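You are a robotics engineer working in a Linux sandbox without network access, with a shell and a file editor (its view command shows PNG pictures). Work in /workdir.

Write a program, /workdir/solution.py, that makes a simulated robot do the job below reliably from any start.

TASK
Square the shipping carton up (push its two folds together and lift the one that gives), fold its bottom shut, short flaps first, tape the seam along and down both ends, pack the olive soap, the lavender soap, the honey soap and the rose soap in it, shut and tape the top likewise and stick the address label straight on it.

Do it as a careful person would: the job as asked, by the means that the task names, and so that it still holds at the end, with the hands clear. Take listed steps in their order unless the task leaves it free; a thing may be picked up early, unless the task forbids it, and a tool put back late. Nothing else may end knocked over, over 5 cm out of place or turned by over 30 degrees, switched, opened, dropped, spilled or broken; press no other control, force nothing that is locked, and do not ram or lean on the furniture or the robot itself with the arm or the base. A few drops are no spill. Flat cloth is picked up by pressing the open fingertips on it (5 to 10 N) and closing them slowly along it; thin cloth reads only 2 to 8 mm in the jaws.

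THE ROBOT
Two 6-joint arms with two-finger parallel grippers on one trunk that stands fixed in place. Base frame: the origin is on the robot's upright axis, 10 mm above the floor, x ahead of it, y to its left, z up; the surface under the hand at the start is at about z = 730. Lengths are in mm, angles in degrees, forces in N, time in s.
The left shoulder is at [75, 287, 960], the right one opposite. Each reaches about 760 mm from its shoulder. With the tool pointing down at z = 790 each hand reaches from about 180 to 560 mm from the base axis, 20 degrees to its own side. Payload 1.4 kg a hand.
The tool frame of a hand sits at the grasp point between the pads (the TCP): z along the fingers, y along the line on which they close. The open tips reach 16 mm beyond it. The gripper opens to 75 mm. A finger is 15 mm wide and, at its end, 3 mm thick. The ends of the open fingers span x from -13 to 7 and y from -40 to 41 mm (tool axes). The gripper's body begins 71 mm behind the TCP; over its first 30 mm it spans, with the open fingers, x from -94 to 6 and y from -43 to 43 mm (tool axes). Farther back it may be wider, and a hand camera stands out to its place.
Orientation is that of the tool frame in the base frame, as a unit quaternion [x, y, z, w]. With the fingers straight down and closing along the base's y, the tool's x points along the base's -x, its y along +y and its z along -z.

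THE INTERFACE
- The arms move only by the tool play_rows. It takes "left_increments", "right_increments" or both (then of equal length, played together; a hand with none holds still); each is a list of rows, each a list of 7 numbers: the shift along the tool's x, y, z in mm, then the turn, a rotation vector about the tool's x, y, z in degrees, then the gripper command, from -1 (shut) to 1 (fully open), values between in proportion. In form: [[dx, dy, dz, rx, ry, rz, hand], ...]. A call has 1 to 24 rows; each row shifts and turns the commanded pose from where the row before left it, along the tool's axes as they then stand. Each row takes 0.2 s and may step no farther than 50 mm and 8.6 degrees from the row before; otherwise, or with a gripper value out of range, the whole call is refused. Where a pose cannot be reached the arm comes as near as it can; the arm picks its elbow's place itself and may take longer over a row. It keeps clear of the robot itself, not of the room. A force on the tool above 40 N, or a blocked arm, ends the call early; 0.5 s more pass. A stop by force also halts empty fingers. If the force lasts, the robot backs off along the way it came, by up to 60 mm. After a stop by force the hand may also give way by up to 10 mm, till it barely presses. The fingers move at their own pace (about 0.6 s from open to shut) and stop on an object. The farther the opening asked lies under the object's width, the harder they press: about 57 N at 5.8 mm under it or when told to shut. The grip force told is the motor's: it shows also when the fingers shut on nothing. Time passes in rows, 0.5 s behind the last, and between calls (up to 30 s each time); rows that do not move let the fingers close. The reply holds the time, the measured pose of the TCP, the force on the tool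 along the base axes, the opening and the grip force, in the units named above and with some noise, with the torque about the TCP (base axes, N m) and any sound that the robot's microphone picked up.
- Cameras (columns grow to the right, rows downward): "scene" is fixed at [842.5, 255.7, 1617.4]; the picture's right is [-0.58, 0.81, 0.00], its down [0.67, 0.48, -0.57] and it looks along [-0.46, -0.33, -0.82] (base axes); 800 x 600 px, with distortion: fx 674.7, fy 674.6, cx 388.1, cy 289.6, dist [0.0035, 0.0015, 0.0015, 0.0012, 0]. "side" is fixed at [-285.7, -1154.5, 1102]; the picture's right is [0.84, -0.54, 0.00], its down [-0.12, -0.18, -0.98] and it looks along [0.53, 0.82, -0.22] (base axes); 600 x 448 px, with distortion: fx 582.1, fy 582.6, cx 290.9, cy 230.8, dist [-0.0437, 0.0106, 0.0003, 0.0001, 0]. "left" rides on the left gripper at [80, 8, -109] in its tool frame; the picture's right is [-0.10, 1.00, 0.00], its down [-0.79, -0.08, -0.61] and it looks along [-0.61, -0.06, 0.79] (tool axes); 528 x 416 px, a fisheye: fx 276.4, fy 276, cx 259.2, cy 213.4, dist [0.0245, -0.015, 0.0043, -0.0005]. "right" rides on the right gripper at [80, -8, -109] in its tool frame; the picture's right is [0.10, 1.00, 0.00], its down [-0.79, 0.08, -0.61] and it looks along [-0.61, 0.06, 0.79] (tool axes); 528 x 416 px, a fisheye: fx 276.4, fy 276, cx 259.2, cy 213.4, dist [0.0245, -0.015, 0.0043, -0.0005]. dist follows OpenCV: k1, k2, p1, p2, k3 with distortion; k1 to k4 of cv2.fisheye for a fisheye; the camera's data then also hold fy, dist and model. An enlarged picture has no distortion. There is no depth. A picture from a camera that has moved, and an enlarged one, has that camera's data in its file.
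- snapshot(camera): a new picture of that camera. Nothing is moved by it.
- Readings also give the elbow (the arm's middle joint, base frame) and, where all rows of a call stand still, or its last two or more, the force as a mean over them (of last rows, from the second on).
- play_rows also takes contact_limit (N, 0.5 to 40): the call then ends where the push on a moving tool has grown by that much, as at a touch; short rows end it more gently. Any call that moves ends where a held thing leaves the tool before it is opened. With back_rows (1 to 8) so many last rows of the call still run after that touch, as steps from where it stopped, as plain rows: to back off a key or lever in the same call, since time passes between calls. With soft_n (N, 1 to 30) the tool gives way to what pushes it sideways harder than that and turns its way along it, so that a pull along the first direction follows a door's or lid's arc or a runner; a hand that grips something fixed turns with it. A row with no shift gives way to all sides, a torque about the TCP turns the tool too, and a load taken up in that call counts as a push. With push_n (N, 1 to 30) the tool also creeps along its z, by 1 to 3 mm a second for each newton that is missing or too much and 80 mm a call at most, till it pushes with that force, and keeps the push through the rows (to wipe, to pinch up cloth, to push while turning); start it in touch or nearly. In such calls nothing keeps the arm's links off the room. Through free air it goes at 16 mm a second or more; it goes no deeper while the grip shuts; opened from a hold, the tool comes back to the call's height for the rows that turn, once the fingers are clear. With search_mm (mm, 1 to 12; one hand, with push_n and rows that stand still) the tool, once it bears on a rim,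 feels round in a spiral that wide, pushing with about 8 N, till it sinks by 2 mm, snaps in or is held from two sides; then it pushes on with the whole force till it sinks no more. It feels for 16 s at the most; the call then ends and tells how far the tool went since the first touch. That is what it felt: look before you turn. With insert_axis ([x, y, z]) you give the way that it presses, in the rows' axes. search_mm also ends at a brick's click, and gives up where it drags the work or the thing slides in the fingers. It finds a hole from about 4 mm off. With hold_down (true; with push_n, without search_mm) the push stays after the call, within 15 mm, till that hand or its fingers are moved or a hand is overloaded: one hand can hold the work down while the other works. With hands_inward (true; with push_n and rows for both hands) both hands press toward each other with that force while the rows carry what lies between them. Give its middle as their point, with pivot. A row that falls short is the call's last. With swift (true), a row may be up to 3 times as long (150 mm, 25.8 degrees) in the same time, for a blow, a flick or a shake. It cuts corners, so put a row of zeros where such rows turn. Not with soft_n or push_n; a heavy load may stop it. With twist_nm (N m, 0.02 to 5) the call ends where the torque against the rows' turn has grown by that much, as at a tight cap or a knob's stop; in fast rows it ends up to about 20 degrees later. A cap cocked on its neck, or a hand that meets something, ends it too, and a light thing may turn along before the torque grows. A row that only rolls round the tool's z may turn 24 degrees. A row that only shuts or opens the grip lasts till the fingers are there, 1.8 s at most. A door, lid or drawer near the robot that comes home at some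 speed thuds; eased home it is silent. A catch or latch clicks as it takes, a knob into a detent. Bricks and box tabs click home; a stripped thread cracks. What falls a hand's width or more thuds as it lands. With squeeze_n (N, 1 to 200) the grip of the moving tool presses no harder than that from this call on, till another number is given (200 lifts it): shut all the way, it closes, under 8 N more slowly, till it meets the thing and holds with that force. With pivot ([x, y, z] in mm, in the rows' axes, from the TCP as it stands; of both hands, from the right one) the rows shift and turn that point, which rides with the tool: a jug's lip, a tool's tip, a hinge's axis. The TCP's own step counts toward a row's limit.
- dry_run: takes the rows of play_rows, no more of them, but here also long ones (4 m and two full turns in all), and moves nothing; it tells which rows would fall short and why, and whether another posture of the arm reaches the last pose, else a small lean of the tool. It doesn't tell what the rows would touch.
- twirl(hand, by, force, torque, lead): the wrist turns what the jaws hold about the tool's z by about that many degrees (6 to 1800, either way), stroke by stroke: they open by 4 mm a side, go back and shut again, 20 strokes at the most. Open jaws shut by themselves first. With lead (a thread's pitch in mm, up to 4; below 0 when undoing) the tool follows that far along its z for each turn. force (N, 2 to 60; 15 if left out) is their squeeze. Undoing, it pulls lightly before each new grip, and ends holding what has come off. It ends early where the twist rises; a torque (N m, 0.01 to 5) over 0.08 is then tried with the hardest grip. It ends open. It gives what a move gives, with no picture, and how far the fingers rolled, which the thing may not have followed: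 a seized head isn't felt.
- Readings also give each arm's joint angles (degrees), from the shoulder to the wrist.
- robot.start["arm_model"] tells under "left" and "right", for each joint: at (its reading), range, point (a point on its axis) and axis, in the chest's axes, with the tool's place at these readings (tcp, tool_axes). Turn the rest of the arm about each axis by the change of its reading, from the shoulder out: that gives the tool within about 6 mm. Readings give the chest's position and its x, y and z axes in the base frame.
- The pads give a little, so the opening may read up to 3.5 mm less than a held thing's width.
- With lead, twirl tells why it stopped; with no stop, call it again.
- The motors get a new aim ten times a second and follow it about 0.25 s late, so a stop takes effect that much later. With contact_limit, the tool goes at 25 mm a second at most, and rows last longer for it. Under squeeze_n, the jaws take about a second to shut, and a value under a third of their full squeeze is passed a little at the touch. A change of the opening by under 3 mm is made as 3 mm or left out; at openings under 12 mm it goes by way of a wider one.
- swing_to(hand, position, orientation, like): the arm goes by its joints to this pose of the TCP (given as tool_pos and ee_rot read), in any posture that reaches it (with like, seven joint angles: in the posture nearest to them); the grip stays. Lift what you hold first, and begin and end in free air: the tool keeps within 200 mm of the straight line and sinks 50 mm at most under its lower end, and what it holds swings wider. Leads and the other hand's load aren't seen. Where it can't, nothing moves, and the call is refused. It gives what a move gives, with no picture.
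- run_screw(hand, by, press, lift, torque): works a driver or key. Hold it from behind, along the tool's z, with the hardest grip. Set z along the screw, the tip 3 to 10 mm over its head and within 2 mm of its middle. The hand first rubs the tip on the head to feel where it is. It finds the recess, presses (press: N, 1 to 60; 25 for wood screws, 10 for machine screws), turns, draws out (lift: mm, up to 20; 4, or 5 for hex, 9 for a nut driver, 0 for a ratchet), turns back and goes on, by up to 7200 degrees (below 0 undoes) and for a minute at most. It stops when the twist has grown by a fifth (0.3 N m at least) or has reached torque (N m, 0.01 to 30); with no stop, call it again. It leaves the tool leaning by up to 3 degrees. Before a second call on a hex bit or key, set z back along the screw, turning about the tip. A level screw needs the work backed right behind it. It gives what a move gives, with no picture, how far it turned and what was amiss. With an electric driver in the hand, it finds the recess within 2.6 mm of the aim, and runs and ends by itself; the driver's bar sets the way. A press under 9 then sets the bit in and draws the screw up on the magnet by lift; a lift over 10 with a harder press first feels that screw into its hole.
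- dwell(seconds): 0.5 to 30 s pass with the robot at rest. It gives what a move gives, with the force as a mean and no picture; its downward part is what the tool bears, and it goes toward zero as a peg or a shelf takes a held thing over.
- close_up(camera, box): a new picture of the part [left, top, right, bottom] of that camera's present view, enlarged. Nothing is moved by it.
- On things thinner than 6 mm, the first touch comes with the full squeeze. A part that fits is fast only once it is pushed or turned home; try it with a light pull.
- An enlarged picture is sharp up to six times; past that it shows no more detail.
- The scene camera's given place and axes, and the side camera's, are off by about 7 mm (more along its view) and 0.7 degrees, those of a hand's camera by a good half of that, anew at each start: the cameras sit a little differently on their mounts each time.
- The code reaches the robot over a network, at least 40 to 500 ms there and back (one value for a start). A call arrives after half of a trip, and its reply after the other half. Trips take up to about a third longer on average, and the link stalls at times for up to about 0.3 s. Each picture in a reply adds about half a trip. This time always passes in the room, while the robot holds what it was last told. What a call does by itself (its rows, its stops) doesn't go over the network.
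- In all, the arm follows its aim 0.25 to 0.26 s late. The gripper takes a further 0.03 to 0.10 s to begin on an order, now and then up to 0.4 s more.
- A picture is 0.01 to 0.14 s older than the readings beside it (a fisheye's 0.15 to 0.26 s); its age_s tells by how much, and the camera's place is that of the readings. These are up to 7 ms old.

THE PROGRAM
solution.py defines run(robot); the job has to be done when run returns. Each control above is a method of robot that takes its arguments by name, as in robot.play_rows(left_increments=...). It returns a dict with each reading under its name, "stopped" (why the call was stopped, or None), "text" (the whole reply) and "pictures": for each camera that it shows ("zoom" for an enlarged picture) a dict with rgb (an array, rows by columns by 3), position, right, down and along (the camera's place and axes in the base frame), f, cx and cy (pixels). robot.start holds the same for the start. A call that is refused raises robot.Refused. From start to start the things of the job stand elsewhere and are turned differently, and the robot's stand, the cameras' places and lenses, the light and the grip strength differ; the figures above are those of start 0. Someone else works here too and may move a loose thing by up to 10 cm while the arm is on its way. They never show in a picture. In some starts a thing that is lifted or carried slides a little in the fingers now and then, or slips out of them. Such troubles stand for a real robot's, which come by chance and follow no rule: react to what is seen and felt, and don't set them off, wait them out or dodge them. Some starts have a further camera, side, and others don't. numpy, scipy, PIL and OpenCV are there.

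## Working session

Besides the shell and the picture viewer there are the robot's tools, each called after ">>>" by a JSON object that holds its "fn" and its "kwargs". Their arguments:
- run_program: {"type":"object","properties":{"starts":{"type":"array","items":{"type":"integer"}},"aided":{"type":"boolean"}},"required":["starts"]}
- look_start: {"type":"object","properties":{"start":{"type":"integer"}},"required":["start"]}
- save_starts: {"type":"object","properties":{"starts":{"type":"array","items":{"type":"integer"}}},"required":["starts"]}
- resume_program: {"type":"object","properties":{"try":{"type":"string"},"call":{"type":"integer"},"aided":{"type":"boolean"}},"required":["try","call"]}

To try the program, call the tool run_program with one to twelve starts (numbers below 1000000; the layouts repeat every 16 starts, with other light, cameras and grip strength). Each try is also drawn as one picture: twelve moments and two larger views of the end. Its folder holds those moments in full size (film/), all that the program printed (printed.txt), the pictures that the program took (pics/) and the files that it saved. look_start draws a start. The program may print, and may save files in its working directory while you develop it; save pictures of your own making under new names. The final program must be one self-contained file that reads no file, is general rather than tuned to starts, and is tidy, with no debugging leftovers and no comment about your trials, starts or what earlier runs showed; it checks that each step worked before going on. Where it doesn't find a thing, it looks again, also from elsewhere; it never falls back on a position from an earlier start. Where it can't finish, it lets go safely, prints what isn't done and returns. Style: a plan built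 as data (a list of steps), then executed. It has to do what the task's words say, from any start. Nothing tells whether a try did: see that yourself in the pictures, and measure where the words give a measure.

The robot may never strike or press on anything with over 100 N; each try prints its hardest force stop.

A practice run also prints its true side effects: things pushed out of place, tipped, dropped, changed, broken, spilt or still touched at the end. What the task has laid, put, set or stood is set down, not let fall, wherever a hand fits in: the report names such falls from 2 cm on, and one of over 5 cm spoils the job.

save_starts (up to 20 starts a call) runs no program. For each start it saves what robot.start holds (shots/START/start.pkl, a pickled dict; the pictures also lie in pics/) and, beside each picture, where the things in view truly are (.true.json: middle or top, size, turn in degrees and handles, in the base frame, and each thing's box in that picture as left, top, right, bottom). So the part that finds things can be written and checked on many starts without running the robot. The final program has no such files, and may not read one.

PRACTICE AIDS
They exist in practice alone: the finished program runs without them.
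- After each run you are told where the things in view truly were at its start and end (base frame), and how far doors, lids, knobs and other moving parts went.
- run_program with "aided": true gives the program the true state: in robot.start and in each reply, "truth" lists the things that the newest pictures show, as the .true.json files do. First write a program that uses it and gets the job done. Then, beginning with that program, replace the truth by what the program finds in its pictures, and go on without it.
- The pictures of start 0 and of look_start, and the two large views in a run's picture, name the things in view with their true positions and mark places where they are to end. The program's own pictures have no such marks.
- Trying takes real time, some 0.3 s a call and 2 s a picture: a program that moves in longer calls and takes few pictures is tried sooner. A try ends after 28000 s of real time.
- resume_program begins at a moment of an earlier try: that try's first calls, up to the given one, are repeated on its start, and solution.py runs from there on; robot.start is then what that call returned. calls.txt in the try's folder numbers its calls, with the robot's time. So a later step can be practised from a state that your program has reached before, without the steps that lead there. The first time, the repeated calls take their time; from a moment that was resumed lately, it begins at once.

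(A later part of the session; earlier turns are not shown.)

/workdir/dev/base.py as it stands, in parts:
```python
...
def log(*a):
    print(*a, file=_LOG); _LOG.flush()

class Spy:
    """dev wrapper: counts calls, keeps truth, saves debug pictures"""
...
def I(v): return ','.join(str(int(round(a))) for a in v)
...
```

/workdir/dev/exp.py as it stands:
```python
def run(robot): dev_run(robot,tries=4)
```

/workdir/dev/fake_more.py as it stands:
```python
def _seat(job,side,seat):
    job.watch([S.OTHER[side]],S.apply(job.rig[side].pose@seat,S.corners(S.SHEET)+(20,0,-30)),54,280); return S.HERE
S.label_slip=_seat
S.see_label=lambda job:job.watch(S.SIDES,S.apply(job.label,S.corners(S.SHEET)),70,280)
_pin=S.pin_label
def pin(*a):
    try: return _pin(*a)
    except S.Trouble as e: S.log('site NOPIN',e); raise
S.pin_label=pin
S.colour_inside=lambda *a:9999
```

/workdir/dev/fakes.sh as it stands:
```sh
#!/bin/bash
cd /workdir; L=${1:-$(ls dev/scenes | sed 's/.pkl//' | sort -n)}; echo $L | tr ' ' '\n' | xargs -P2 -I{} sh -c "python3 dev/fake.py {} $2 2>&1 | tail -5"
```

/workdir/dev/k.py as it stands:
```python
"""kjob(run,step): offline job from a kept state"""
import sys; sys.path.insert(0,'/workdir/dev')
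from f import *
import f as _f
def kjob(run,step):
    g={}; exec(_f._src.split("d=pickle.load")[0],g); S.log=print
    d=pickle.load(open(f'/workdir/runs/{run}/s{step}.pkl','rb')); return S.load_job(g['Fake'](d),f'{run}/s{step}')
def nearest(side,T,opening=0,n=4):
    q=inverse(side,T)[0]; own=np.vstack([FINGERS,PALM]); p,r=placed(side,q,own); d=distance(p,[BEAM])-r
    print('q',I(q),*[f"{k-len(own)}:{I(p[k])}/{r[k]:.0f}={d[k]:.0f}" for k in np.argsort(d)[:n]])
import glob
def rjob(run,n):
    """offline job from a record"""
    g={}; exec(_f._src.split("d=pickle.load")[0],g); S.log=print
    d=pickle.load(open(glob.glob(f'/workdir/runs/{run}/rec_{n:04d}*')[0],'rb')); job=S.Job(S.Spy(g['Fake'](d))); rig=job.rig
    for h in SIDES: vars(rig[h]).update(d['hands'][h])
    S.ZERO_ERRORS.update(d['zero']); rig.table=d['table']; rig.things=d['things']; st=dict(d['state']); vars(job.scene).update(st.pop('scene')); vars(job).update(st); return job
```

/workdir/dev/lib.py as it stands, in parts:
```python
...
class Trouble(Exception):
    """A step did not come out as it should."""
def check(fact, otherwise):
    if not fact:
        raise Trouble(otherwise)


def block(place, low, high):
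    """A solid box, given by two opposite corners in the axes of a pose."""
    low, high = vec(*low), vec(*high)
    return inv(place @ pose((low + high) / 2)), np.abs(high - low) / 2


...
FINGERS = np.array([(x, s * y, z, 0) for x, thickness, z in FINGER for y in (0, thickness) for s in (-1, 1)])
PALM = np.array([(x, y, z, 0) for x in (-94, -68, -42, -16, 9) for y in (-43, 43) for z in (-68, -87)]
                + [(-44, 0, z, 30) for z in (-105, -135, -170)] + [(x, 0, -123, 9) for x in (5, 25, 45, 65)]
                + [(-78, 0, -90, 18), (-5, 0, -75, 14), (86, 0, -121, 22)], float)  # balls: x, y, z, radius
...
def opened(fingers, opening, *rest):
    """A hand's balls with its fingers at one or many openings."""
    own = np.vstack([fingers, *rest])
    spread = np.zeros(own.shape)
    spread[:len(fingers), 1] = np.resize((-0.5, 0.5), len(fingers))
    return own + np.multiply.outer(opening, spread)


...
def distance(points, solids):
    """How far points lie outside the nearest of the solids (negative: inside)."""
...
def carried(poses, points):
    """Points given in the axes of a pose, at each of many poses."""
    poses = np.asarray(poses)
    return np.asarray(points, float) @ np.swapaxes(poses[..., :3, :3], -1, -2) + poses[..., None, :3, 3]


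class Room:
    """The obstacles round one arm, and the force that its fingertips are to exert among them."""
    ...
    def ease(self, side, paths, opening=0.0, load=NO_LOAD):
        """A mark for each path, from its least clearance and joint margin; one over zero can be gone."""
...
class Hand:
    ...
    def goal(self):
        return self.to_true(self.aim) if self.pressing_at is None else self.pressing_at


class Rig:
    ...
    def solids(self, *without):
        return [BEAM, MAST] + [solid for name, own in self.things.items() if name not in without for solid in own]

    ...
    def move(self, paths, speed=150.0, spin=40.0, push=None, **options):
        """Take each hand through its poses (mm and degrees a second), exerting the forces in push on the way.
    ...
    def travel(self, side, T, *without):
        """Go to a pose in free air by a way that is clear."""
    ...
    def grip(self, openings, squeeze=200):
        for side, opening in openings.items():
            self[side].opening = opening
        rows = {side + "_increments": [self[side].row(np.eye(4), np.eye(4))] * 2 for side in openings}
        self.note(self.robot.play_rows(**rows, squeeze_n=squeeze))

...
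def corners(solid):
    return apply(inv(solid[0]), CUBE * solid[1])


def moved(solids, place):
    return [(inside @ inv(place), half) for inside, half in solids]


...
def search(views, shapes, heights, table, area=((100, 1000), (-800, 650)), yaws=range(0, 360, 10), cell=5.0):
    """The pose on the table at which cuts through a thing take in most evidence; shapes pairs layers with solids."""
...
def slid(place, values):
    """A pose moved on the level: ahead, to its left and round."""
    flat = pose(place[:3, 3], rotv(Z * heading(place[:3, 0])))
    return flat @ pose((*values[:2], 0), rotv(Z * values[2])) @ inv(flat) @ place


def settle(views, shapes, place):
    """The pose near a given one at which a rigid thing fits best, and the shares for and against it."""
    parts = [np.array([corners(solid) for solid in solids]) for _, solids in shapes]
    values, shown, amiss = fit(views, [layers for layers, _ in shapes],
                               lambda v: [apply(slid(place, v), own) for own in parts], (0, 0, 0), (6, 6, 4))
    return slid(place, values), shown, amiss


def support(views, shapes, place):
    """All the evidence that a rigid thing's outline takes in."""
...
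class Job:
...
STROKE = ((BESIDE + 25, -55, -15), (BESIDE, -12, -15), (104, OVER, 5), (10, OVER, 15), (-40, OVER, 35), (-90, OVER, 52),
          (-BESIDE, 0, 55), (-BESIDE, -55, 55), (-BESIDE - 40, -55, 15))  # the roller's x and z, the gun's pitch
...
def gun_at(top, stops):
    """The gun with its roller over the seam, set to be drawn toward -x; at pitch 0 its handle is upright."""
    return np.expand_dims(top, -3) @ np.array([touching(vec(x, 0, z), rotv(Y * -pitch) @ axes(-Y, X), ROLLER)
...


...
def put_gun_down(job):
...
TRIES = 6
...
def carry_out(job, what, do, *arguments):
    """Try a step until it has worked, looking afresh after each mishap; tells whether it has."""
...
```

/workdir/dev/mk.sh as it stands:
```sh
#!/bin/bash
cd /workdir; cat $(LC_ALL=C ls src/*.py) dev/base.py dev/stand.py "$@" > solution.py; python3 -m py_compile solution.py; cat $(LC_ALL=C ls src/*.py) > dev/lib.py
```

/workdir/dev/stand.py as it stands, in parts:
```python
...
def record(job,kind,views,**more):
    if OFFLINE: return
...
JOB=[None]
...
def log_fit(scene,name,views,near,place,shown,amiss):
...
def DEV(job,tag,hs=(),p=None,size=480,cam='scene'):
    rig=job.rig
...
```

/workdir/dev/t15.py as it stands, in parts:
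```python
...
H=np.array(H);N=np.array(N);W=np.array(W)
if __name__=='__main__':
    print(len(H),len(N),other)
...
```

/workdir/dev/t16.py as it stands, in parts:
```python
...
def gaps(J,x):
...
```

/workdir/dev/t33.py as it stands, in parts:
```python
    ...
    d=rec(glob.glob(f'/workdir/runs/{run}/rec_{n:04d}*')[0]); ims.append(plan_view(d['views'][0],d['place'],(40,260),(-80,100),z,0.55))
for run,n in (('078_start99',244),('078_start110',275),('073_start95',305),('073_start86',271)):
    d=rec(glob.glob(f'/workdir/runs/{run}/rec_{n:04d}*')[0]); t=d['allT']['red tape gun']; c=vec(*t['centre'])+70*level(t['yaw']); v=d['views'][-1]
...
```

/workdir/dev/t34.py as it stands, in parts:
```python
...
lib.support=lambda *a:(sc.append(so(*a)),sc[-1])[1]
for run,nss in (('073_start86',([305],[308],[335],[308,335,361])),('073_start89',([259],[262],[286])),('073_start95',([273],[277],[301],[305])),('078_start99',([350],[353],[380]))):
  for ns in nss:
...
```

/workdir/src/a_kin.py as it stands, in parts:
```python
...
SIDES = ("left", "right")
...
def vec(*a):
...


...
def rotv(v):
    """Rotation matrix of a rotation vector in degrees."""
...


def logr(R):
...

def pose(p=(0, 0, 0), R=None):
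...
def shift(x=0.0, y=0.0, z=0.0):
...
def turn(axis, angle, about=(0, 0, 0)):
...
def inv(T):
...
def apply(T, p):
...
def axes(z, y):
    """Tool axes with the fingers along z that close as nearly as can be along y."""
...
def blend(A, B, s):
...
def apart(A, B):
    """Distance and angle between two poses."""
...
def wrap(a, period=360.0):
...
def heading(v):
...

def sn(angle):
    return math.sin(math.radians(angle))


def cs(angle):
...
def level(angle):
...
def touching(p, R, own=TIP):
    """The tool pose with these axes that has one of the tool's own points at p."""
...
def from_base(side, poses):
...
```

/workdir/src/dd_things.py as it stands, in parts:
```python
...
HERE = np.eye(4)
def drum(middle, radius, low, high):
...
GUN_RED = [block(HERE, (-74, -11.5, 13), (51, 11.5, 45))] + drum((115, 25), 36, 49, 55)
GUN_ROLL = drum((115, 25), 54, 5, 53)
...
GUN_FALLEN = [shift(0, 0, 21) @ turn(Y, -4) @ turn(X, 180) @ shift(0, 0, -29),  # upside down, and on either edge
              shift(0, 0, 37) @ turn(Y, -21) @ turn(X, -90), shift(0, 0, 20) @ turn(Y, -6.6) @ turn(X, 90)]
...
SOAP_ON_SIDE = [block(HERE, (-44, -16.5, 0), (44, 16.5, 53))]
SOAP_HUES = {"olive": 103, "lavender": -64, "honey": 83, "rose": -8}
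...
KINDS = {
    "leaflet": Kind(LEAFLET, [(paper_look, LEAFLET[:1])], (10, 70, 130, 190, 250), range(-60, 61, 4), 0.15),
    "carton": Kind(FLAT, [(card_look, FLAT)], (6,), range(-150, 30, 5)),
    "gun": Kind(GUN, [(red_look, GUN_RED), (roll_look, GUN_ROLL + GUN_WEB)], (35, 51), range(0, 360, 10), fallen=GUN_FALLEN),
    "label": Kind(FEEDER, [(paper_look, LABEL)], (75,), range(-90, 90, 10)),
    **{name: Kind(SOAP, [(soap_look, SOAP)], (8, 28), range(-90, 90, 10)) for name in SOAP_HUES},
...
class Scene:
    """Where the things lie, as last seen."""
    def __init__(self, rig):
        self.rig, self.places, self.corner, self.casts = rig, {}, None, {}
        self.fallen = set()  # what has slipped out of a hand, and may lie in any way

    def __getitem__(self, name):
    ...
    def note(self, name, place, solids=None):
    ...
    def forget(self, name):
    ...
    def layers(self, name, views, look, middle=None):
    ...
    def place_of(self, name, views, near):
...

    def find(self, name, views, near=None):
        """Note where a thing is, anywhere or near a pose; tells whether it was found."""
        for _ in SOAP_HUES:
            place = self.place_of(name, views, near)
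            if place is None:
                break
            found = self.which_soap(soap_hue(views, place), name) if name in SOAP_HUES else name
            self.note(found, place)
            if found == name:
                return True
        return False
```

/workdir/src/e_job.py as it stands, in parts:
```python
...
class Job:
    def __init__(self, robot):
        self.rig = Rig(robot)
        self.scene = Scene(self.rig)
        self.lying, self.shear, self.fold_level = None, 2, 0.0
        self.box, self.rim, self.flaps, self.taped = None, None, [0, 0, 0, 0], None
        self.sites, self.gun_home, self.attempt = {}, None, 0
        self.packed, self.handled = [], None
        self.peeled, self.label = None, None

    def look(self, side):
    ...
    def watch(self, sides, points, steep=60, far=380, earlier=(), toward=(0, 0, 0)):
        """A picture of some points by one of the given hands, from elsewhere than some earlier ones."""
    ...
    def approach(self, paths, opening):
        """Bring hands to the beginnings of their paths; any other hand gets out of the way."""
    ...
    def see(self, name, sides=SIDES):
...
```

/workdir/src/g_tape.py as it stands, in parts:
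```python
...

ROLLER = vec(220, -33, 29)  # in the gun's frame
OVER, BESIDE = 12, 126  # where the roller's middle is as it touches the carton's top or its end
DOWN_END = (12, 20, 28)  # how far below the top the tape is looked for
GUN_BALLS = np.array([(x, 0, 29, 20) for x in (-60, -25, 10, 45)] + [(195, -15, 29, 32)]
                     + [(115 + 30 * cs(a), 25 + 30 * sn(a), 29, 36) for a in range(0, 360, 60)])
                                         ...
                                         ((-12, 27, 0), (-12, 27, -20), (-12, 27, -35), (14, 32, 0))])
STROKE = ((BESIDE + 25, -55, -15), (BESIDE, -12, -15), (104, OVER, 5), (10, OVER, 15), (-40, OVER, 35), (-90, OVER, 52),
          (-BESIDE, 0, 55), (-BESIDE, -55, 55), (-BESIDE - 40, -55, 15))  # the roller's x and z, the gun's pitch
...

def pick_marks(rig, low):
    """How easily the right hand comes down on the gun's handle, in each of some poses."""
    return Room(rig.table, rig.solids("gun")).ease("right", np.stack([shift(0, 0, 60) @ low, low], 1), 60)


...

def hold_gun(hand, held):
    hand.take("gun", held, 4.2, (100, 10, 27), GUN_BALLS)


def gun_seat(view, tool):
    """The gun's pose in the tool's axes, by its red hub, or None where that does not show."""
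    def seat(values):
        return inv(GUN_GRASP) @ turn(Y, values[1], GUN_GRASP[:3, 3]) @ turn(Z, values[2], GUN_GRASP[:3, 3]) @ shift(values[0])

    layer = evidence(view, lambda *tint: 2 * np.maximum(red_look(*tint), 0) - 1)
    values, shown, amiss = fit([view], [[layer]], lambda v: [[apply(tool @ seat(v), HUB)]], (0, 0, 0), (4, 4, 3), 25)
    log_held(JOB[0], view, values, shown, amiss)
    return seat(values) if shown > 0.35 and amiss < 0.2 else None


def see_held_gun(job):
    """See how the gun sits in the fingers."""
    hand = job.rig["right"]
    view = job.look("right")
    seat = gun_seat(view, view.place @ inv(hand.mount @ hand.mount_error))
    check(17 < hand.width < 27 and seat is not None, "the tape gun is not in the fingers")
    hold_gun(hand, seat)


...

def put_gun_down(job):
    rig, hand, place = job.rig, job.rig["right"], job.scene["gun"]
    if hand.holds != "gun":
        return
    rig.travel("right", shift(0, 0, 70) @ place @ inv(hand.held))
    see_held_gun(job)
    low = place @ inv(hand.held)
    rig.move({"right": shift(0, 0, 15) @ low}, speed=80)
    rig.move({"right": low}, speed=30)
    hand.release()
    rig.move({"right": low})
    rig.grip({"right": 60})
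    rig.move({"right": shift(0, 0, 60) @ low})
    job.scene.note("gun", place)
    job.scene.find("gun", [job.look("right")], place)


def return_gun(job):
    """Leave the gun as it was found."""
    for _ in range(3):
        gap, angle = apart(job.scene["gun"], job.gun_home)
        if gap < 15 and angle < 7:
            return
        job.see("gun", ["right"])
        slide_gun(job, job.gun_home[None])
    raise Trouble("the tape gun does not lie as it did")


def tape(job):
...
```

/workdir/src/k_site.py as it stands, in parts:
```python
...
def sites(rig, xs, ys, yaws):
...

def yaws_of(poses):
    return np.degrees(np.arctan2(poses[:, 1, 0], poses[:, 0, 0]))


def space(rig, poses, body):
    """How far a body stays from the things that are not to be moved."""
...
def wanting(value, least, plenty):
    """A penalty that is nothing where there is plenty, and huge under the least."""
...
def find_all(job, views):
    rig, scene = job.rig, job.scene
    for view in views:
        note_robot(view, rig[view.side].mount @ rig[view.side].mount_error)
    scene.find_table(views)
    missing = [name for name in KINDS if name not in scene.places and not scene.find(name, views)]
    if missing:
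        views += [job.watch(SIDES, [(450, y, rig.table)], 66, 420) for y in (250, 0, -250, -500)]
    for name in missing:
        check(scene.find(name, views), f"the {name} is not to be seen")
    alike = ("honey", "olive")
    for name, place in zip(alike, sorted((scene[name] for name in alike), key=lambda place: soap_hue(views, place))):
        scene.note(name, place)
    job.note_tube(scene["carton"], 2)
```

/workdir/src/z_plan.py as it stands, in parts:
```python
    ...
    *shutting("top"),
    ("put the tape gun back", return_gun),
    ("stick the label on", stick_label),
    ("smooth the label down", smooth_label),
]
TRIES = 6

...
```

View /workdir/dev/m.png

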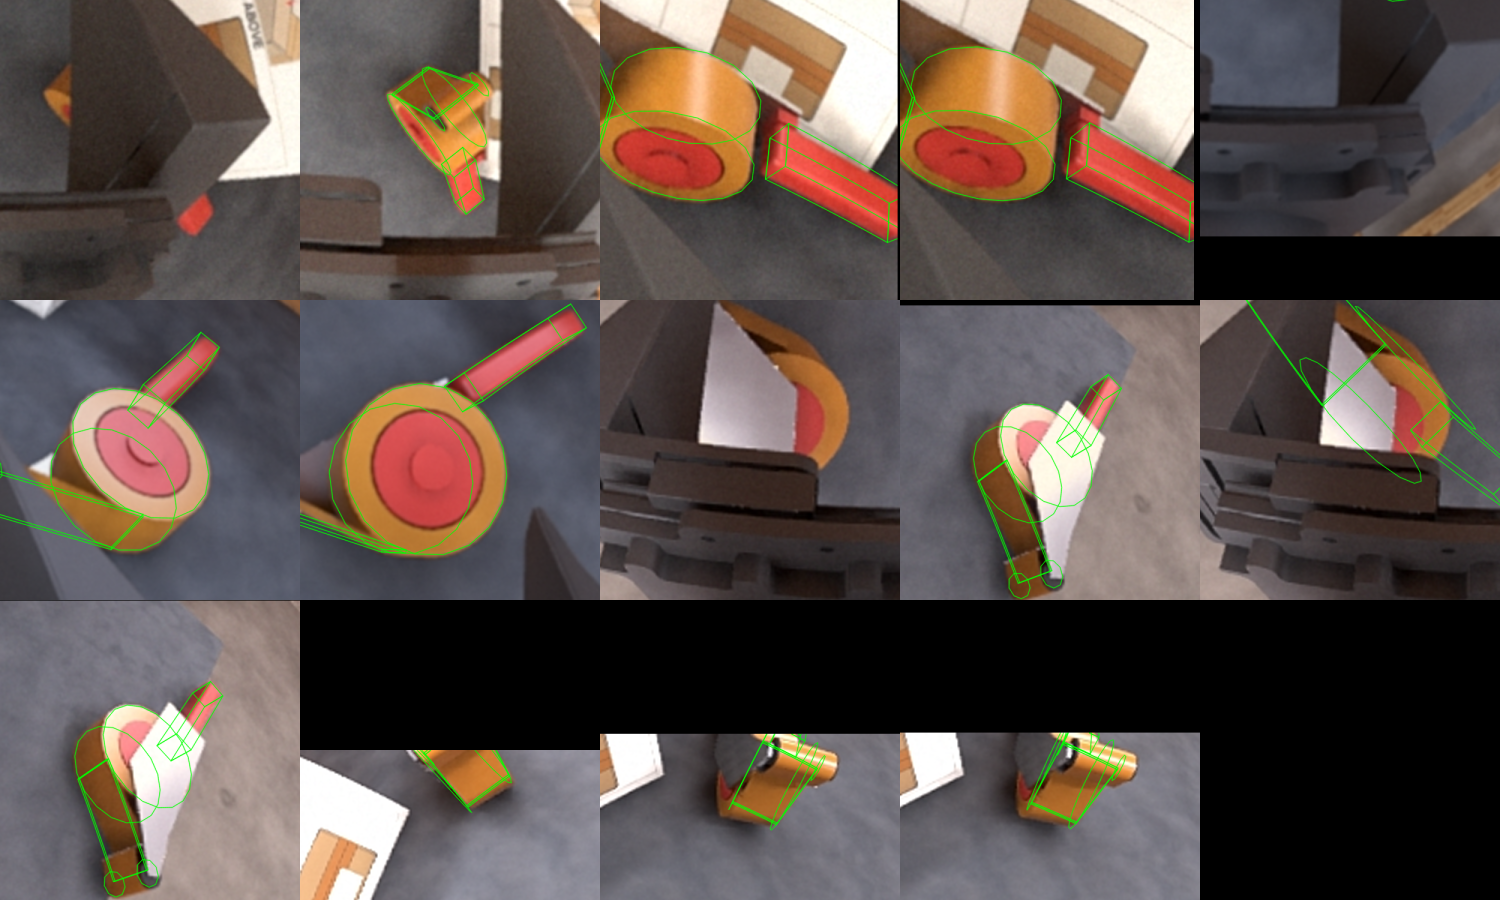

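```bash
cd /workdir && python3 - <<'E'
import sys,re; sys.path.insert(0,'dev'); from ed import *
sub('src/dd_things.py','''        self.fallen = set()  # what has slipped out of a hand, and may lie in any way
''','')
fn('src/dd_things.py','Scene.place_of','''    def place_of(self, name, views, near, fallen):
        kind, where = KINDS[name], {}
        middle = None if near is None else near[:3, 3] + kind.heights[0] * Z
        shapes = [(self.layers(name, views, look, middle), solids) for look, solids in kind.looks]
        if near is not None:
            where["area"] = np.add.outer(near[:2, 3], (-130, 130))
            place, shown, amiss = settle(views, shapes, near)
        if near is None or fallen or shown < 0.6 or amiss > 0.04:
            starts = [search(views, [(layers, moved(solids, stance)) for layers, solids in shapes], kind.heights, self.rig.table,
                             yaws=kind.yaws, **where) @ stance for stance in (HERE, *fallen)]
            fits = [settle(views, shapes, start) for start in starts]
            place, shown, amiss = max(fits, key=lambda fitted: support(views, shapes, fitted[0]))
        if name in SOAP_HUES and amiss > 0.06:
            on_side = settle(views, [(shapes[0][0], SOAP_ON_SIDE)], place)
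            place, shown, amiss = on_side if on_side[2] < amiss / 2 else (place, shown, amiss)
        log_fit(self, name, views, near, place, shown, amiss)
        least, most = (0.05 if near is None else 0.3, 0.4) if fallen else (kind.least, 0.2)
        return place if shown > least and amiss < most * shown else None
''')
sub('src/dd_things.py','''    def find(self, name, views, near=None):
        """Note where a thing is, anywhere or near a pose; tells whether it was found."""
        for _ in SOAP_HUES:
            place = self.place_of(name, views, near)''','''    def find(self, name, views, near=None, fallen=()):
        """Note where a thing is, anywhere or near a pose, upright or in some other stances; tells whether it was found."""
        for _ in SOAP_HUES:
            place = self.place_of(name, views, near, fallen)''')
sub('src/e_job.py','''        self.sites, self.gun_home, self.attempt = {}, None, 0
''','''        self.sites, self.attempt = {}, 0
''')
fn('src/e_job.py','Job.seek','''    def overview(self):
        return [self.watch(SIDES, [(*spot, self.rig.table)], 66, 420) for spot in OVERVIEW]

    def seek(self, name, sides=SIDES):
        """Find a rigid thing again: where it last was, then from elsewhere, then all over the table."""
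        scene, views = self.scene, []
        fallen = KINDS[name].fallen if self.attempt else ()
        points = np.vstack([corners(solid) for solid in moved(KINDS[name].solids, scene[name])])
        for far in (330, 400):
            views.append(self.watch(sides, points, 68, far, views))
            if scene.find(name, views, scene[name], fallen):
                return True
        return scene.find(name, views + self.overview(), None, fallen)
''')
fn('src/e_job.py','Job.hover','''    def confirm(self, side, name):
        """See from a hand over a thing that it still lies where it did."""
        scene, before = self.scene, self.scene[name]
        self.rig.rest()
        check(scene.find(name, [self.look(side)], before), f"the {name} is no longer under the hand")
        if name in SOAP_HUES and apart(before, scene[name])[1] > 90:
            scene.note(name, scene[name] @ turn(Z, 180))
        gap, angle = apart(before, scene[name])
        check(gap < 15 and angle < 10, f"the {name} has been moved")

    def hover(self, side, name, grasp, opening):
        """Go over a thing, ready to take it."""
        self.rig[side].opening = opening
        self.rig.travel(side, shift(0, 0, 60) @ self.scene[name] @ grasp)
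        self.confirm(side, name)
''')
sub('src/e_job.py','''RESTS = ''','''OVERVIEW = ((450, 250), (450, 0), (450, -250), (450, -500), (680, -400), (380, -720))
RESTS = ''')
sub('src/k_site.py','''        views += [job.watch(SIDES, [(450, y, rig.table)], 66, 420) for y in (250, 0, -250, -500)]''','''        views += job.overview()''')
s=open('src/g_tape.py').read()
def cut(name):
    import ast
    s=open('src/g_tape.py').read(); n=[n for n in ast.parse(s).body if getattr(n,'name',0)==name][0]; t='\n'.join(s.split('\n')[n.lineno-1:n.end_lineno]); fn('src/g_tape.py',name,''); return t
T={n:cut(n) for n in 'pick_marks hold_gun gun_seat see_held_gun grip_gun slide_gun take_gun put_gun_down return_gun'.split()}
s=open('src/g_tape.py').read()
a=s.index('GUN_BALLS = '); b=s.index('STROKE = '); s=s[:a]+s[b:]
s=s.replace("ROLLER = vec(220, -33, 29)  # in the gun's frame\n",''); open('src/g_tape.py','w').write(s)
open('src/g_gun.py','w').write('''

# ---------------------------------------------------------------- handling the tape gun

ROLLER, GUN_MIDDLE = vec(220, -33, 29), vec(100, 10, 27)  # in the gun's frame
GUN_BALLS = np.array([(x, 0, 29, 20) for x in (-60, -25, 10, 45)] + [(195, -15, 29, 32)]
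                     + [(115 + 30 * cs(a), 25 + 30 * sn(a), 29, 36) for a in range(0, 360, 60)])
GUN_PARTS = GUN_RED + GUN_ROLL + drum(ROLLER[:2], 12, 3, 55) + [block(HERE, (50, -28, 0), (200, 5, 3))]
GUN_CORNERS = np.vstack([corners(solid) for solid in GUN_PARTS])
HUB = np.array([(115, 25, 54) + 36.5 * level(a) for a in range(0, 360, 10)])
GUN_GRASP = pose((32, 0, 25), rotv(Y * -20) @ axes(-Z, -Y))
TIPPED = [rotv(X * -90), rotv(Y * 15) @ rotv(X * -90), rotv(X * -35), rotv(X * 35)]  # it then sinks onto its edge, or its plate


def gun_grasps():
    """The poses in which a hand fits round the gun's handle or its roller, and how much each is disliked."""
    holds = [((x, 0, 29), across, (32 - x) / 20) for x in (-50, -30, -12, 14, 32) for across in (Y, Z)]
    holds += [(ROLLER, Z, 6)] + [(ROLLER + up * Z, level(a), 8 + abs(a - 35) / 10) for up in (-12, 12) for a in range(-10, 111, 15)]
    grasps = np.array([touching(at, rotv(across * angle) @ axes(np.cross(across, X + Z), way * across), (0, 0, 2))
                       for at, across, _ in holds for way in (-1, 1) for angle in range(0, 360, 9)])
    own = opened(FINGERS, 75, PALM)
    fits = (distance(carried(grasps, own[:, :3]), GUN_PARTS) - own[:, 3]).min(1) > 7
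    return grasps[fits], np.repeat([dislike for *_, dislike in holds], 80)[fits]


SLIDING_GRASPS, SLIDING_DISLIKES = gun_grasps()


'''+T['pick_marks'].replace('def pick_marks(rig, low):','def pick_marks(rig, guns):').replace('''on the gun's handle, in each of some poses."""
''','''on the gun's handle, in each of some places."""
    low = guns @ GUN_GRASP
''')+'\n\n\n'+T['hold_gun'].replace('(100, 10, 27)','GUN_MIDDLE')+'\n\n\n'+T['gun_seat']+'\n\n\n'+T['see_held_gun']+'''


def see_gun(job):
    """Find the gun, and look again if it is far from where it was taken to be."""
    for _ in range(3):
        before = job.scene["gun"]
        job.see("gun", SIDES if job.attempt else ["right"])
        if sum(apart(before, job.scene["gun"])) < 50:
            return job.scene["gun"]
    raise Trouble("the tape gun is not to be made out")


def gun_room(job, guns):
    """How far the gun keeps off other things in each of some poses, and how far its heavy part lies inside the table's edges."""
    balls = carried(guns, GUN_BALLS[:, :3])
    return (distance(balls, job.rig.solids("gun")) - GUN_BALLS[:, 3]).min(1), job.scene.inland(balls[:, 2:]).min(1)


def gun_on_table(rig, middle, R):
    gun = touching(middle, R, GUN_MIDDLE)
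    return shift(0, 0, rig.table - apply(gun, GUN_CORNERS)[:, 2].min()) @ gun


def gun_stages(job, start, goal):
    """Poses into which the gun might be slid, turned or tipped, and how much is left to do from each to a goal."""
    middle, aim = apply(start, GUN_MIDDLE), apply(goal, GUN_MIDDLE)
    yaw, wanted = heading(start[:, 0]), heading(goal[:, 0])
    spots = [*np.linspace(middle, aim, 3), *(middle + far * level(way) for far in (80, 170) for way in range(0, 360, 45))]
    attitudes = [rotv(Z * -yaw) @ start[:3, :3]] + (TIPPED if start[2, 2] < 0.5 else [])
    stages = np.array([gun_on_table(job.rig, spot, rotv(Z * (yaw + by)) @ attitude) for spot, by, attitude
                       in product(spots, (0, wanted - yaw, -120, -90, -60, -30, 30, 60, 90, 120), attitudes)][1:])
    middles = stages @ pose(GUN_MIDDLE)
    clear, inland = gun_room(job, stages)
    return stages, (np.linalg.norm(middles[:, :2, 3] - aim[:2], axis=1) / 12 + np.abs(wrap(yaws_of(stages) - wanted)) / 6
                    + 30 * np.arccos(np.clip(stages[:, 2, 2], -1, 1)) + np.maximum(from_base("right", middles) - 430, 0) / 12
                    + wanting(clear, 10, 80) + wanting(inland, -20, 60))


def gun_way(job, goals, dislike):
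    """The hand, its path and the gun's new pose, to bring the gun to the best of some goals or else nearer to it."""
    rig, start = job.rig, job.scene["gun"]
    room, choices = Room(rig.table, rig.solids("gun")), []
    stages, rest = gun_stages(job, start, goals[dislike.argmin()])
    low = start @ SLIDING_GRASPS
    downs = np.stack([shift(0, 0, 60) @ low, low], 1)
    for places, dislikes in ((goals, dislike - dislike.min()), (stages, rest - rest.min())):
        places, dislikes = places[dislikes < 100], dislikes[dislikes < 100]
        for side in SIDES:
            first = room.ease(side, downs, 75) - 99 * (np.abs(low[:, 2, 1]) > 0.1)
            liked = first - SLIDING_DISLIKES - 8 * low[:, 2, 2]
            for k in np.flatnonzero(first > 3)[::1 + (first > 3).sum() // 60]:
                last = room.ease(side, (places @ SLIDING_GRASPS[k])[:, None], 75)
                choices += [(dislikes[j] - liked[k] + max(0, first[k] - last[j]), side, k, places[j]) for j in np.flatnonzero(last > 3)]
        for _, side, k, place in sorted(choices, key=lambda choice: choice[0])[:400]:
            middles = [blend(start @ pose(GUN_MIDDLE), place @ pose(GUN_MIDDLE), s) for s in np.linspace(0, 1, 7)]
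            guns = np.array([gun_on_table(rig, T[:3, 3], T[:3, :3]) for T in middles])
            path = np.array([downs[k, 0], *guns @ SLIDING_GRASPS[k], place @ SLIDING_GRASPS[k] @ shift(0, 0, -80)])
            if all(gaps.min() > min(gaps[0] - 4, gaps[-1] - 4, 8) for gaps in gun_room(job, guns)) and room.ease(side, [path], 75)[0] > 1:
                log('  slide', side[0], I(apply(place, GUN_MIDDLE)), I(logr(place[:3, :3])), 'at', I(SLIDING_GRASPS[k][:3, 3]), 'tilt', round(math.degrees(math.acos(-low[k, 2, 2]))))
                return side, path, place
    raise Trouble("no hand can move the tape gun")


def slide_gun(job, goals, dislike):
    rig = job.rig
    side, path, place = gun_way(job, goals, dislike)
    job.approach({side: path}, 75)
    if not job.attempt:
        job.confirm(side, "gun")
    rig.move({side: path[1]}, speed=60)
    rig.grip({side: 0})
    DEV(job, 'slide', [side], path[1][:3, 3], 420)
    check(rig[side].width > 15, "the tape gun is not in the fingers")
    rig.move({side: path[2:-1]}, speed=80, spin=30)
    DEV(job, 'slid', [side], path[-2][:3, 3], 420)
    job.scene.note("gun", place)
    rig.grip({side: 75})
    rig.move({side: path[-1]}, speed=80)


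def docks(job):
    """Places round the gun's own from which the right hand can take it as the taping needs, and how much each is disliked."""
    moves = np.array(list(product(range(-120, 61, 30), range(-90, 91, 30), range(-20, 81, 10))))
    places = np.array([slid(job.sites["gun"], move) for move in moves])
    clear, inland = gun_room(job, places)
    return places, (np.abs(moves) @ (0.03, 0.03, 0.05) + 3 * wanting(pick_marks(job.rig, places), 10, 22)
                    + wanting(clear, 15, 90) + wanting(inland, 0, 40))


def take_gun(job):
    """Take the gun as the taping needs it; where it does not lie so that the wrist can, turn it first."""
    rig, hand, scene = job.rig, job.rig["right"], job.scene
    if hand.holds == "gun":
        return
    for least in (8, *[3] * 8):
        job.sites.setdefault("gun", see_gun(job))
        if scene["gun"][2, 2] > 0.9 and pick_marks(rig, scene["gun"][None])[0] > least:
            break
        slide_gun(job, *docks(job))
    else:
        raise Trouble("the tape gun does not come within reach")
    job.hover("right", "gun", GUN_GRASP, 60)
    rig.move({"right": scene["gun"] @ GUN_GRASP}, speed=80)
    rig.grip({"right": 0})
    check(17 < hand.width < 27, "the tape gun is not in the fingers")
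    job.sites.setdefault("dock", scene["gun"])
    scene.forget("gun")
    hold_gun(hand, inv(GUN_GRASP))
    rig.move({"right": shift(0, 0, 70) @ hand.goal}, speed=80)
    see_held_gun(job)


'''+T['put_gun_down'].replace('''    rig, hand, place = job.rig, job.rig["right"], job.scene["gun"]
    if hand.holds != "gun":
        return
''','''    rig, hand, place = job.rig, job.rig["right"], job.sites["dock"]
''')+'''


def return_gun(job):
    """Leave the gun as it was found."""
    for allowed in (15, 15, 25, 25, 35):
        if np.all(apart(see_gun(job), job.sites["gun"]) < vec(1, 0.5) * allowed):
            return
        slide_gun(job, job.sites["gun"][None], np.zeros(1))
    raise Trouble("the tape gun does not lie as it did")
''')
fn('src/k_site.py','yaws_of','')
sub('src/a_kin.py','''def sn(angle):''','''def yaws_of(poses):
    return np.degrees(np.arctan2(poses[:, 1, 0], poses[:, 0, 0]))


def sn(angle):''')
sub('src/z_plan.py','''    ("put the tape gun back", return_gun),
''','')
sub('src/z_plan.py','''    ("smooth the label down", smooth_label),
''','''    ("smooth the label down", smooth_label),
    ("put the tape gun back", return_gun),
''')
E
cat /tmp/fakes.out; grep -n "gun\|hover\|seek" dev/fake.py dev/fake_more.py dev/f.py | cut -c1-260; grep -n "sites" src/*.py | grep -v 'sites\[\|sites(\|setdefault' | cut -c1-140
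```

```text
L1 robot 1002s cpu 52s 
L0 robot 884s cpu 61s 
L3 robot 954s cpu 36s 
L2 robot 915s cpu 50s 
L4 robot 898s cpu 37s 
L5 robot 1078s cpu 44s 
L6 robot 989s cpu 39s 
L7 robot 958s cpu 40s 
L8 robot 930s cpu 67s 
L9 robot 931s cpu 65s 
L11 robot 895s cpu 47s 
L10 robot 923s cpu 60s 
L12 robot 1000s cpu 40s 
L13 robot 923s cpu 41s 
dev/fake.py:23:S.log_carton=S.see_held_gun=S.log_roller=lambda *a:None; S.taped_share=lambda *a:1; S.Rig.feel_table=lambda *a:0
src/e_job.py:17:        self.sites, self.attempt = {}, 0
src/z_plan.py:12:    ("choose where to work", choose_sites),
```

```bash
cd /workdir && pkill -f fakes.sh; pkill xargs; pkill -f fake.py; dev/mk.sh dev/exp.py; cut -c1-330 dev/fake.py; grep -n "def " dev/f.py | cut -c1-200
```

```text
"""offline dry run of the whole PLAN on cached scenes: perfect tracking, no pictures. usage: fake.py layout [first last]"""
import os,sys,pickle,time; os.environ['OFFLINE']='1'; os.environ['OMP_NUM_THREADS']=os.environ['OPENBLAS_NUM_THREADS']='1'; os.chdir('/tmp'); sys.path.insert(0,'/workdir')
import solution as S, numpy as np
class Fake:
    class Refused(Exception): pass
    def __init__(s,d):
        s.T={h:d['hands'][h]['aim'].copy() for h in S.SIDES}; s.w={h:d['hands'][h]['width'] for h in S.SIDES}; s.t=0; s.start=s.r()
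    def r(s):
        o=dict(stopped=None,text='time_s',pictures={},time_s=s.t)
        for h in S.SIDES:
            o.update({h+'_joint angles':S.joints_told(h,S.inverse(h,s.T[h])[0]),h+'_tool_pos':s.T[h][:3,3].copy(),h+'_wrist_force':[0,0,0],h+'_moment':[0,0,0],h+'_gripper_width':s.w[h]})
        return o
    def play_rows(s,**k):
        for h in S.SIDES:
            for r in k.get(h+'_increments',[]):
                assert np.linalg.norm(r[:3])<=50 and np.linalg.norm(r[3:6])<=8.6
                s.T[h]=s.T[h]@S.pose(r[:3],S.rotv(r[3:6])); s.w[h]=round((r[6]+1)*37.5,1); n=len(k[h+'_increments'])
        s.t+=.2*n+.8; return s.r()
    def dwell(s,seconds): s.t+=seconds+.3; return s.r()
real=S.check
S.check=lambda f,m:real(f or not m.startswith(('no ','there is no','the right hand cannot')),m)
S.Job.look=lambda *a,**k:None; S.Scene.find=lambda *a:True; S.Scene.layers=lambda *a:None; S.fit_tube=lambda v,l,a,b:(a,b,1,0); S.fit_box=lambda v,l,b,r,a,s,w:(b,a,s,1,0)
S.log_carton=S.see_held_gun=S.log_roller=lambda *a:None; S.taped_share=lambda *a:1; S.Rig.feel_table=lambda *a:0
exec(open('/workdir/dev/fake_more.py').read())
out=[]; S.log=lambda *a:out.append(' '.join(map(str,a)).strip()) if str(a[0]).strip().startswith(tuple(os.environ.get('SHOW','site').split(','))) else None
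d=pickle.load(open(f'/workdir/dev/scenes/{sys.argv[1]}.pkl','rb')); f=Fake(d); job=S.Job(S.Spy(f)); rig=job.rig; rig.table=d['table']; S.ZERO_ERRORS.update(d['zero'])
for h in S.SIDES: rig[h].mount=d['hands'][h]['mount']
for n,P in d['places'].items(): job.scene.note(n,P,S.WALLS if n=='walls' else None)
job.scene.corner=d['places']['walls']; job.note_tube(job.scene['carton'],2); t0=time.time()
for k,(what,do,*args) in list(enumerate(S.PLAN))[1:int(sys.argv[2]) if sys.argv[2:] else 99]:
    try: do(job,*args)
    except S.Trouble as e:
        import traceback; job.F={f.f_code.co_name:dict(f.f_locals) for f,_ in traceback.walk_tb(e.__traceback__)}; out.append(f'FAIL #{k} {what}: {e} @'+'>'.join(x.name for x in traceback.extract_tb(e.__traceback__)[1:])); break
print(f'L{sys.argv[1]} robot {f.t:.0f}s cpu {time.time()-t0:.0f}s','|'.join(out).replace(' the carton ',' ').replace('site ','').replace('dislike ',''))
4:def mkjob(n,last=1):
9:def why(rig,side,P,opening=0,load=NO_LOAD,more={}):
13:def P3(T): return I([*T[:2,3],heading(T[:3,0])])
14:def fails(rig,f,*a,show=True):
22:def plot(job,pts=None,path='/workdir/dev/m.png'):
```

```bash
cd /workdir/dev && cat > t35.py <<'E'
from k import *
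import time
def find(s,name,*a):
    if name=='gun':
        G=s['gun']; z=G[2,2]; st=np.eye(4) if z>.5 else GUN_FALLEN[0] if z<-.5 else GUN_FALLEN[1] if G[2,1]<0 else GUN_FALLEN[2]
        s.note('gun',S.gun_on_table(s.rig,apply(G,GUN_MIDDLE),rotv(Z*heading(G[:,0]))@st[:3,:3]))
    return True
def trial(run,step,land=None,verbose=False):
    job=kjob(run,step); S.Scene.find=find; out=[]; S.log=lambda *a:out.append(' '.join(map(str,a)).strip()); job.sites['gun']=job.scene['gun']; t=time.process_time()
    if land:
        x,y,yaw,k=land; job.attempt=1; G=S.gun_on_table(job.rig,vec(x,y,0),rotv(Z*yaw)@([np.eye(4)]+GUN_FALLEN)[k][:3,:3]); job.scene.note('gun',G)
        c,i=S.gun_room(job,G[None])
        if not verbose and (c[0]<0 or i[0]<0): return
    try: S.take_gun(job); r='ok'; S.put_gun_down(job); n=len(out); S.return_gun(job)
    except S.Trouble as e: r=str(e); n=len(out)
    print(run[4:],land,'d',round(np.hypot(land[0]-60,land[1]+300)) if land else '',r,n,len(out)-n,f'{time.process_time()-t:.0f}s',*(['|'.join(out)] if verbose or r!='ok' else []),flush=True); return r
if __name__=='__main__':
  if sys.argv[1]=='real':
    trial('078_start110',11,None,True); trial('078_start96',11,None,True)
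    for run,l in (('073_start86',(745,-430,117,2)),('073_start89',(795,-322,-174,0)),('078_start99',(695,-590,131,2)),('073_start95',(227,-715,82,1))): trial(run,11,l,True)
  else:
    rng=np.random.default_rng(int(sys.argv[1])); n=0
    while n<int(sys.argv[2]):
        n+=trial('078_start'+str(rng.choice([96,97,98,99,101,102,103,104,106,109,111])),11,(int(rng.uniform(250,780)),int(rng.uniform(-720,0)),int(rng.uniform(-180,180)),int(rng.integers(4)))) is not None
E
python3 t35.py real
```

```text
start110 None d  ok 1 1 1s slide r 601,-365,765 0,0,54 at 12,0,30 tilt 54|slide r 759,-379,765 0,0,24 at 12,0,30 tilt 54
start96 None d  ok 0 0 0s 
start86 (745, -430, 117, 2) d 697 ok 1 2 2s slide r 370,-485,764 0,0,77 at 220,-33,19 tilt 80|slide r 426,-542,764 0,0,17 at 31,0,31 tilt 27|slide r 578,-585,764 0,0,-3 at 31,0,31 tilt 27
start89 (795, -322, -174, 0) d 735 ok 3 1 2s slide r 582,-378,769 0,0,-174 at 221,-33,42 tilt 45|slide r 526,-434,769 0,0,156 at 220,-33,43 tilt 3|slide r 528,-403,769 0,0,55 at 15,0,31 tilt 27|slide r 636,-307,769 0,0,25 at 31,0,31 tilt 27
start99 (695, -590, 131, 2) d 698 ok 1 1 1s slide r 348,-558,775 0,0,60 at 220,-33,19 tilt 89|slide r 495,-673,775 0,0,-10 at -30,0,31 tilt 0
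start95 (227, -715, 82, 1) d 447 ok 3 1 6s slide r 360,-625,814 -36,-105,105 at 33,0,27 tilt 23|slide r 492,-534,803 -15,-43,136 at 33,-2,29 tilt 15|slide r 492,-534,772 0,0,45 at 220,-32,43 tilt 35|slide r 515,-560,772 0,0,25 at 31,0,31 tilt 36
```

```bash
cd /workdir && python3 - <<'E'
import sys,re; sys.path.insert(0,'dev'); from ed import *
sub('src/g_gun.py','''                last = room.ease(side, (places @ SLIDING_GRASPS[k])[:, None], 75)
''','''                last = room.ease(side, (places @ SLIDING_GRASPS[k])[:, None], 75) - 99 * tipping * (SLIDING_GRASPS[k, 0, 3] > 100)
''')
sub('src/g_gun.py','''        for side in SIDES:
            first =''','''        tipping = np.abs(places[:, 2, :3] - start[2, :3]).max(1) > 0.05  # for that, the roller gives too little hold
        for side in SIDES:
            first =''')
E
cat > dev/exp_gun.py <<'E'
def run(robot):
    global TRIES; TRIES=4
    job=JOB[0]=Job(Spy(robot)); rig=job.rig; carry_out(job,'look',look_round); rng=np.random.default_rng(int(abs(robot.start['right_tool_pos'][0])*10))
    def step(job):
        take_gun(job)
        if job.attempt and dropped: return put_gun_down(job)
        for _ in range(200):
            top=pose((rng.uniform(380,520),rng.uniform(-560,-400),rig.table+rng.uniform(100,170)),rotv(Z*rng.uniform(-100,-40)))
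            T=gun_at(top,[STROKE[rng.integers(1,7)]])[0]@inv(rig['right'].held)
            if rig.room('right').ease('right',[[T]],22,rig['right'].load)[0]>10: break
        rig.travel('right',T); rig.grip({'right':75}); rig.rest(2); dropped.append(1); rig.grip({'right':0}); rig.rest(1); raise Trouble('let fall')
    for n in range(2):
        dropped=[]; log(f'#{n} [{rig.robot.n}] drop')
        if not carry_out(job,'drop',step): log('GAVE UP'); return
    log(f'#2 [{rig.robot.n}] back'); log(carry_out(job,'back',return_gun))
def log_fit(scene,name,views,near,place,shown,amiss):
    if name!='gun' or JOB[0].lying is None: return
    record(JOB[0],name,views,near=near,place=place); t=scene.rig.robot.T['red tape gun']
    log(f'  [{scene.rig.robot.n}] {len(views)}v {I(apply(place,GUN_MIDDLE)[:2])},{heading(place[:,0]):.0f} t{math.degrees(math.acos(min(1,place[2,2]))):.0f}{"+-"[int(place[2,1]<-.5)]}/{t["tilt"]} e {np.linalg.norm(apply(place,(-16,0,29))-t["handles"][0]):.0f} q {shown*100:.0f}/{amiss*100:.0f}')
E
dev/mk.sh dev/exp_gun.py; cd dev; python3 t35.py real | cut -c1-60;  (python3 t35.py 1 14 > /tmp/a & python3 t35.py 2 14 > /tmp/b; wait; cut -c1-330 /tmp/a /tmp/b)
```

```text
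start110 None d  ok 1 1 1s slide r 601,-365,765 0,0,54 at 12
start96 None d  ok 0 0 0s 
start86 (745, -430, 117, 2) d 697 ok 3 1 4s slide r 521,-520
start89 (795, -322, -174, 0) d 735 ok 3 1 2s slide r 582,-37
start99 (695, -590, 131, 2) d 698 ok 3 1 5s slide r 477,-607
start95 (227, -715, 82, 1) d 447 ok 3 1 6s slide r 360,-625,
start102 (753, -616, 161, 2) d 762 ok 4 1 6s
start111 (463, -573, -85, 0) d 487 ok 0 1 2s
start96 (398, -370, 173, 3) d 345 ok 1 1 1s
start106 (634, -330, -80, 3) d 575 no hand can move the tape gun 0 0 0s 
start101 (530, -389, -157, 0) d 478 ok 2 1 3s
start102 (701, -293, -86, 2) d 641 ok 3 1 3s
start109 (675, -582, -150, 0) d 677 ok 2 1 3s
start101 (399, -565, 50, 3) d 430 ok 1 1 2s
start109 (760, -611, -6, 3) d 766 ok 1 1 1s
start103 (585, -446, 81, 0) d 545 ok 1 1 1s
start106 (378, -535, -153, 3) d 395 ok 1 1 2s
start98 (695, -196, -48, 2) d 643 ok 4 1 4s
start99 (444, -640, -106, 1) d 513 ok 3 1 5s
start101 (416, -494, 27, 1) d 405 ok 3 1 5s
start99 (636, -584, -160, 2) d 642 ok 4 1 7s
start103 (598, -315, -125, 1) d 538 ok 4 1 5s
start106 (604, -415, 47, 1) d 556 ok 3 1 5s
start111 (612, -438, -112, 3) d 569 no hand can move the tape gun 0 0 0s 
start104 (305, -574, 138, 0) d 368 ok 1 1 2s
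start98 (692, -442, 170, 3) d 648 ok 4 1 3s
start106 (655, -426, -109, 2) d 608 ok 3 1 5s
start102 (578, -357, 157, 1) d 521 ok 5 1 6s
start96 (407, -712, 117, 0) d 539 ok 1 1 2s
start106 (253, -613, -104, 2) d 368 ok 2 1 5s
start104 (759, -677, -104, 3) d 794 no hand can move the tape gun 0 0 0s 
start99 (377, -609, -39, 3) d 443 ok 1 1 1s
start101 (759, -208, 85, 2) d 705 no hand can move the tape gun 0 0 0s 
start101 (391, -533, -27, 3) d 405 ok 1 1 2s
```

```bash
cd /workdir && python3 - <<'E'
import sys,re; sys.path.insert(0,'dev'); from ed import *
sub('src/g_gun.py','(SLIDING_GRASPS[k, 0, 3] > 100)','(SLIDING_GRASPS[k, 0, 3] > 50)')
sub('src/g_gun.py','# for that, the roller gives too little hold','# only the handle gives hold enough for that')
sub('src/g_gun.py','''    grasps = np.array([touching(at, rotv(across''','''    holds += [((115, 25, 29) + 38 * level(a), Z, 4) for a in range(0, 360, 45)]
    grasps = np.array([touching(at, rotv(across''')
sub('src/g_gun.py',"the gun's handle or its roller, and","the gun's handle, roller or roll, and")
E
dev/mk.sh dev/exp_gun.py; cd dev; python3 t35.py real | cut -c1-200;  (python3 t35.py 1 14 > /tmp/a & python3 t35.py 2 14 > /tmp/b; wait; cat /tmp/a /tmp/b | grep -v " ok ")
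```

```text
start110 None d  ok 1 1 1s slide r 601,-365,765 0,0,54 at 12,0,30 tilt 54|slide r 759,-379,765 0,0,24 at 12,0,30 tilt 54
start96 None d  ok 0 0 0s 
start86 (745, -430, 117, 2) d 697 ok 3 1 4s slide r 521,-520,801 -79,-44,13 at 220,-34,43 tilt 62|slide r 521,-520,795 -35,7,-22 at 31,-2,29 tilt 39|slide r 521,-520,764 0,0,37 at 31,0,31 tilt 27|slid
start89 (795, -322, -174, 0) d 735 ok 3 1 2s slide r 582,-378,769 0,0,-174 at 221,-33,42 tilt 45|slide r 526,-434,769 0,0,156 at 220,-33,43 tilt 3|slide r 528,-403,769 0,0,55 at 15,0,31 tilt 27|slide 
start99 (695, -590, 131, 2) d 698 ok 3 1 5s slide r 477,-607,812 -81,-39,7 at 220,-33,19 tilt 89|slide r 420,-550,806 -34,9,-29 at 31,-2,29 tilt 39|slide r 486,-622,775 0,0,20 at 31,0,31 tilt 27|slide
start95 (227, -715, 82, 1) d 447 ok 3 1 5s slide r 360,-625,814 -36,-105,105 at 33,0,27 tilt 23|slide r 492,-534,803 -15,-43,136 at 15,-2,29 tilt 15|slide r 492,-534,772 0,0,45 at 220,-32,43 tilt 35|s
start106 (634, -330, -80, 3) d 575 no hand can move the tape gun 0 0 0s 
start111 (612, -438, -112, 3) d 569 no hand can move the tape gun 0 0 0s 
start104 (759, -677, -104, 3) d 794 no hand can move the tape gun 0 0 0s 
start101 (759, -208, 85, 2) d 705 no hand can move the tape gun 0 0 0s 
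```

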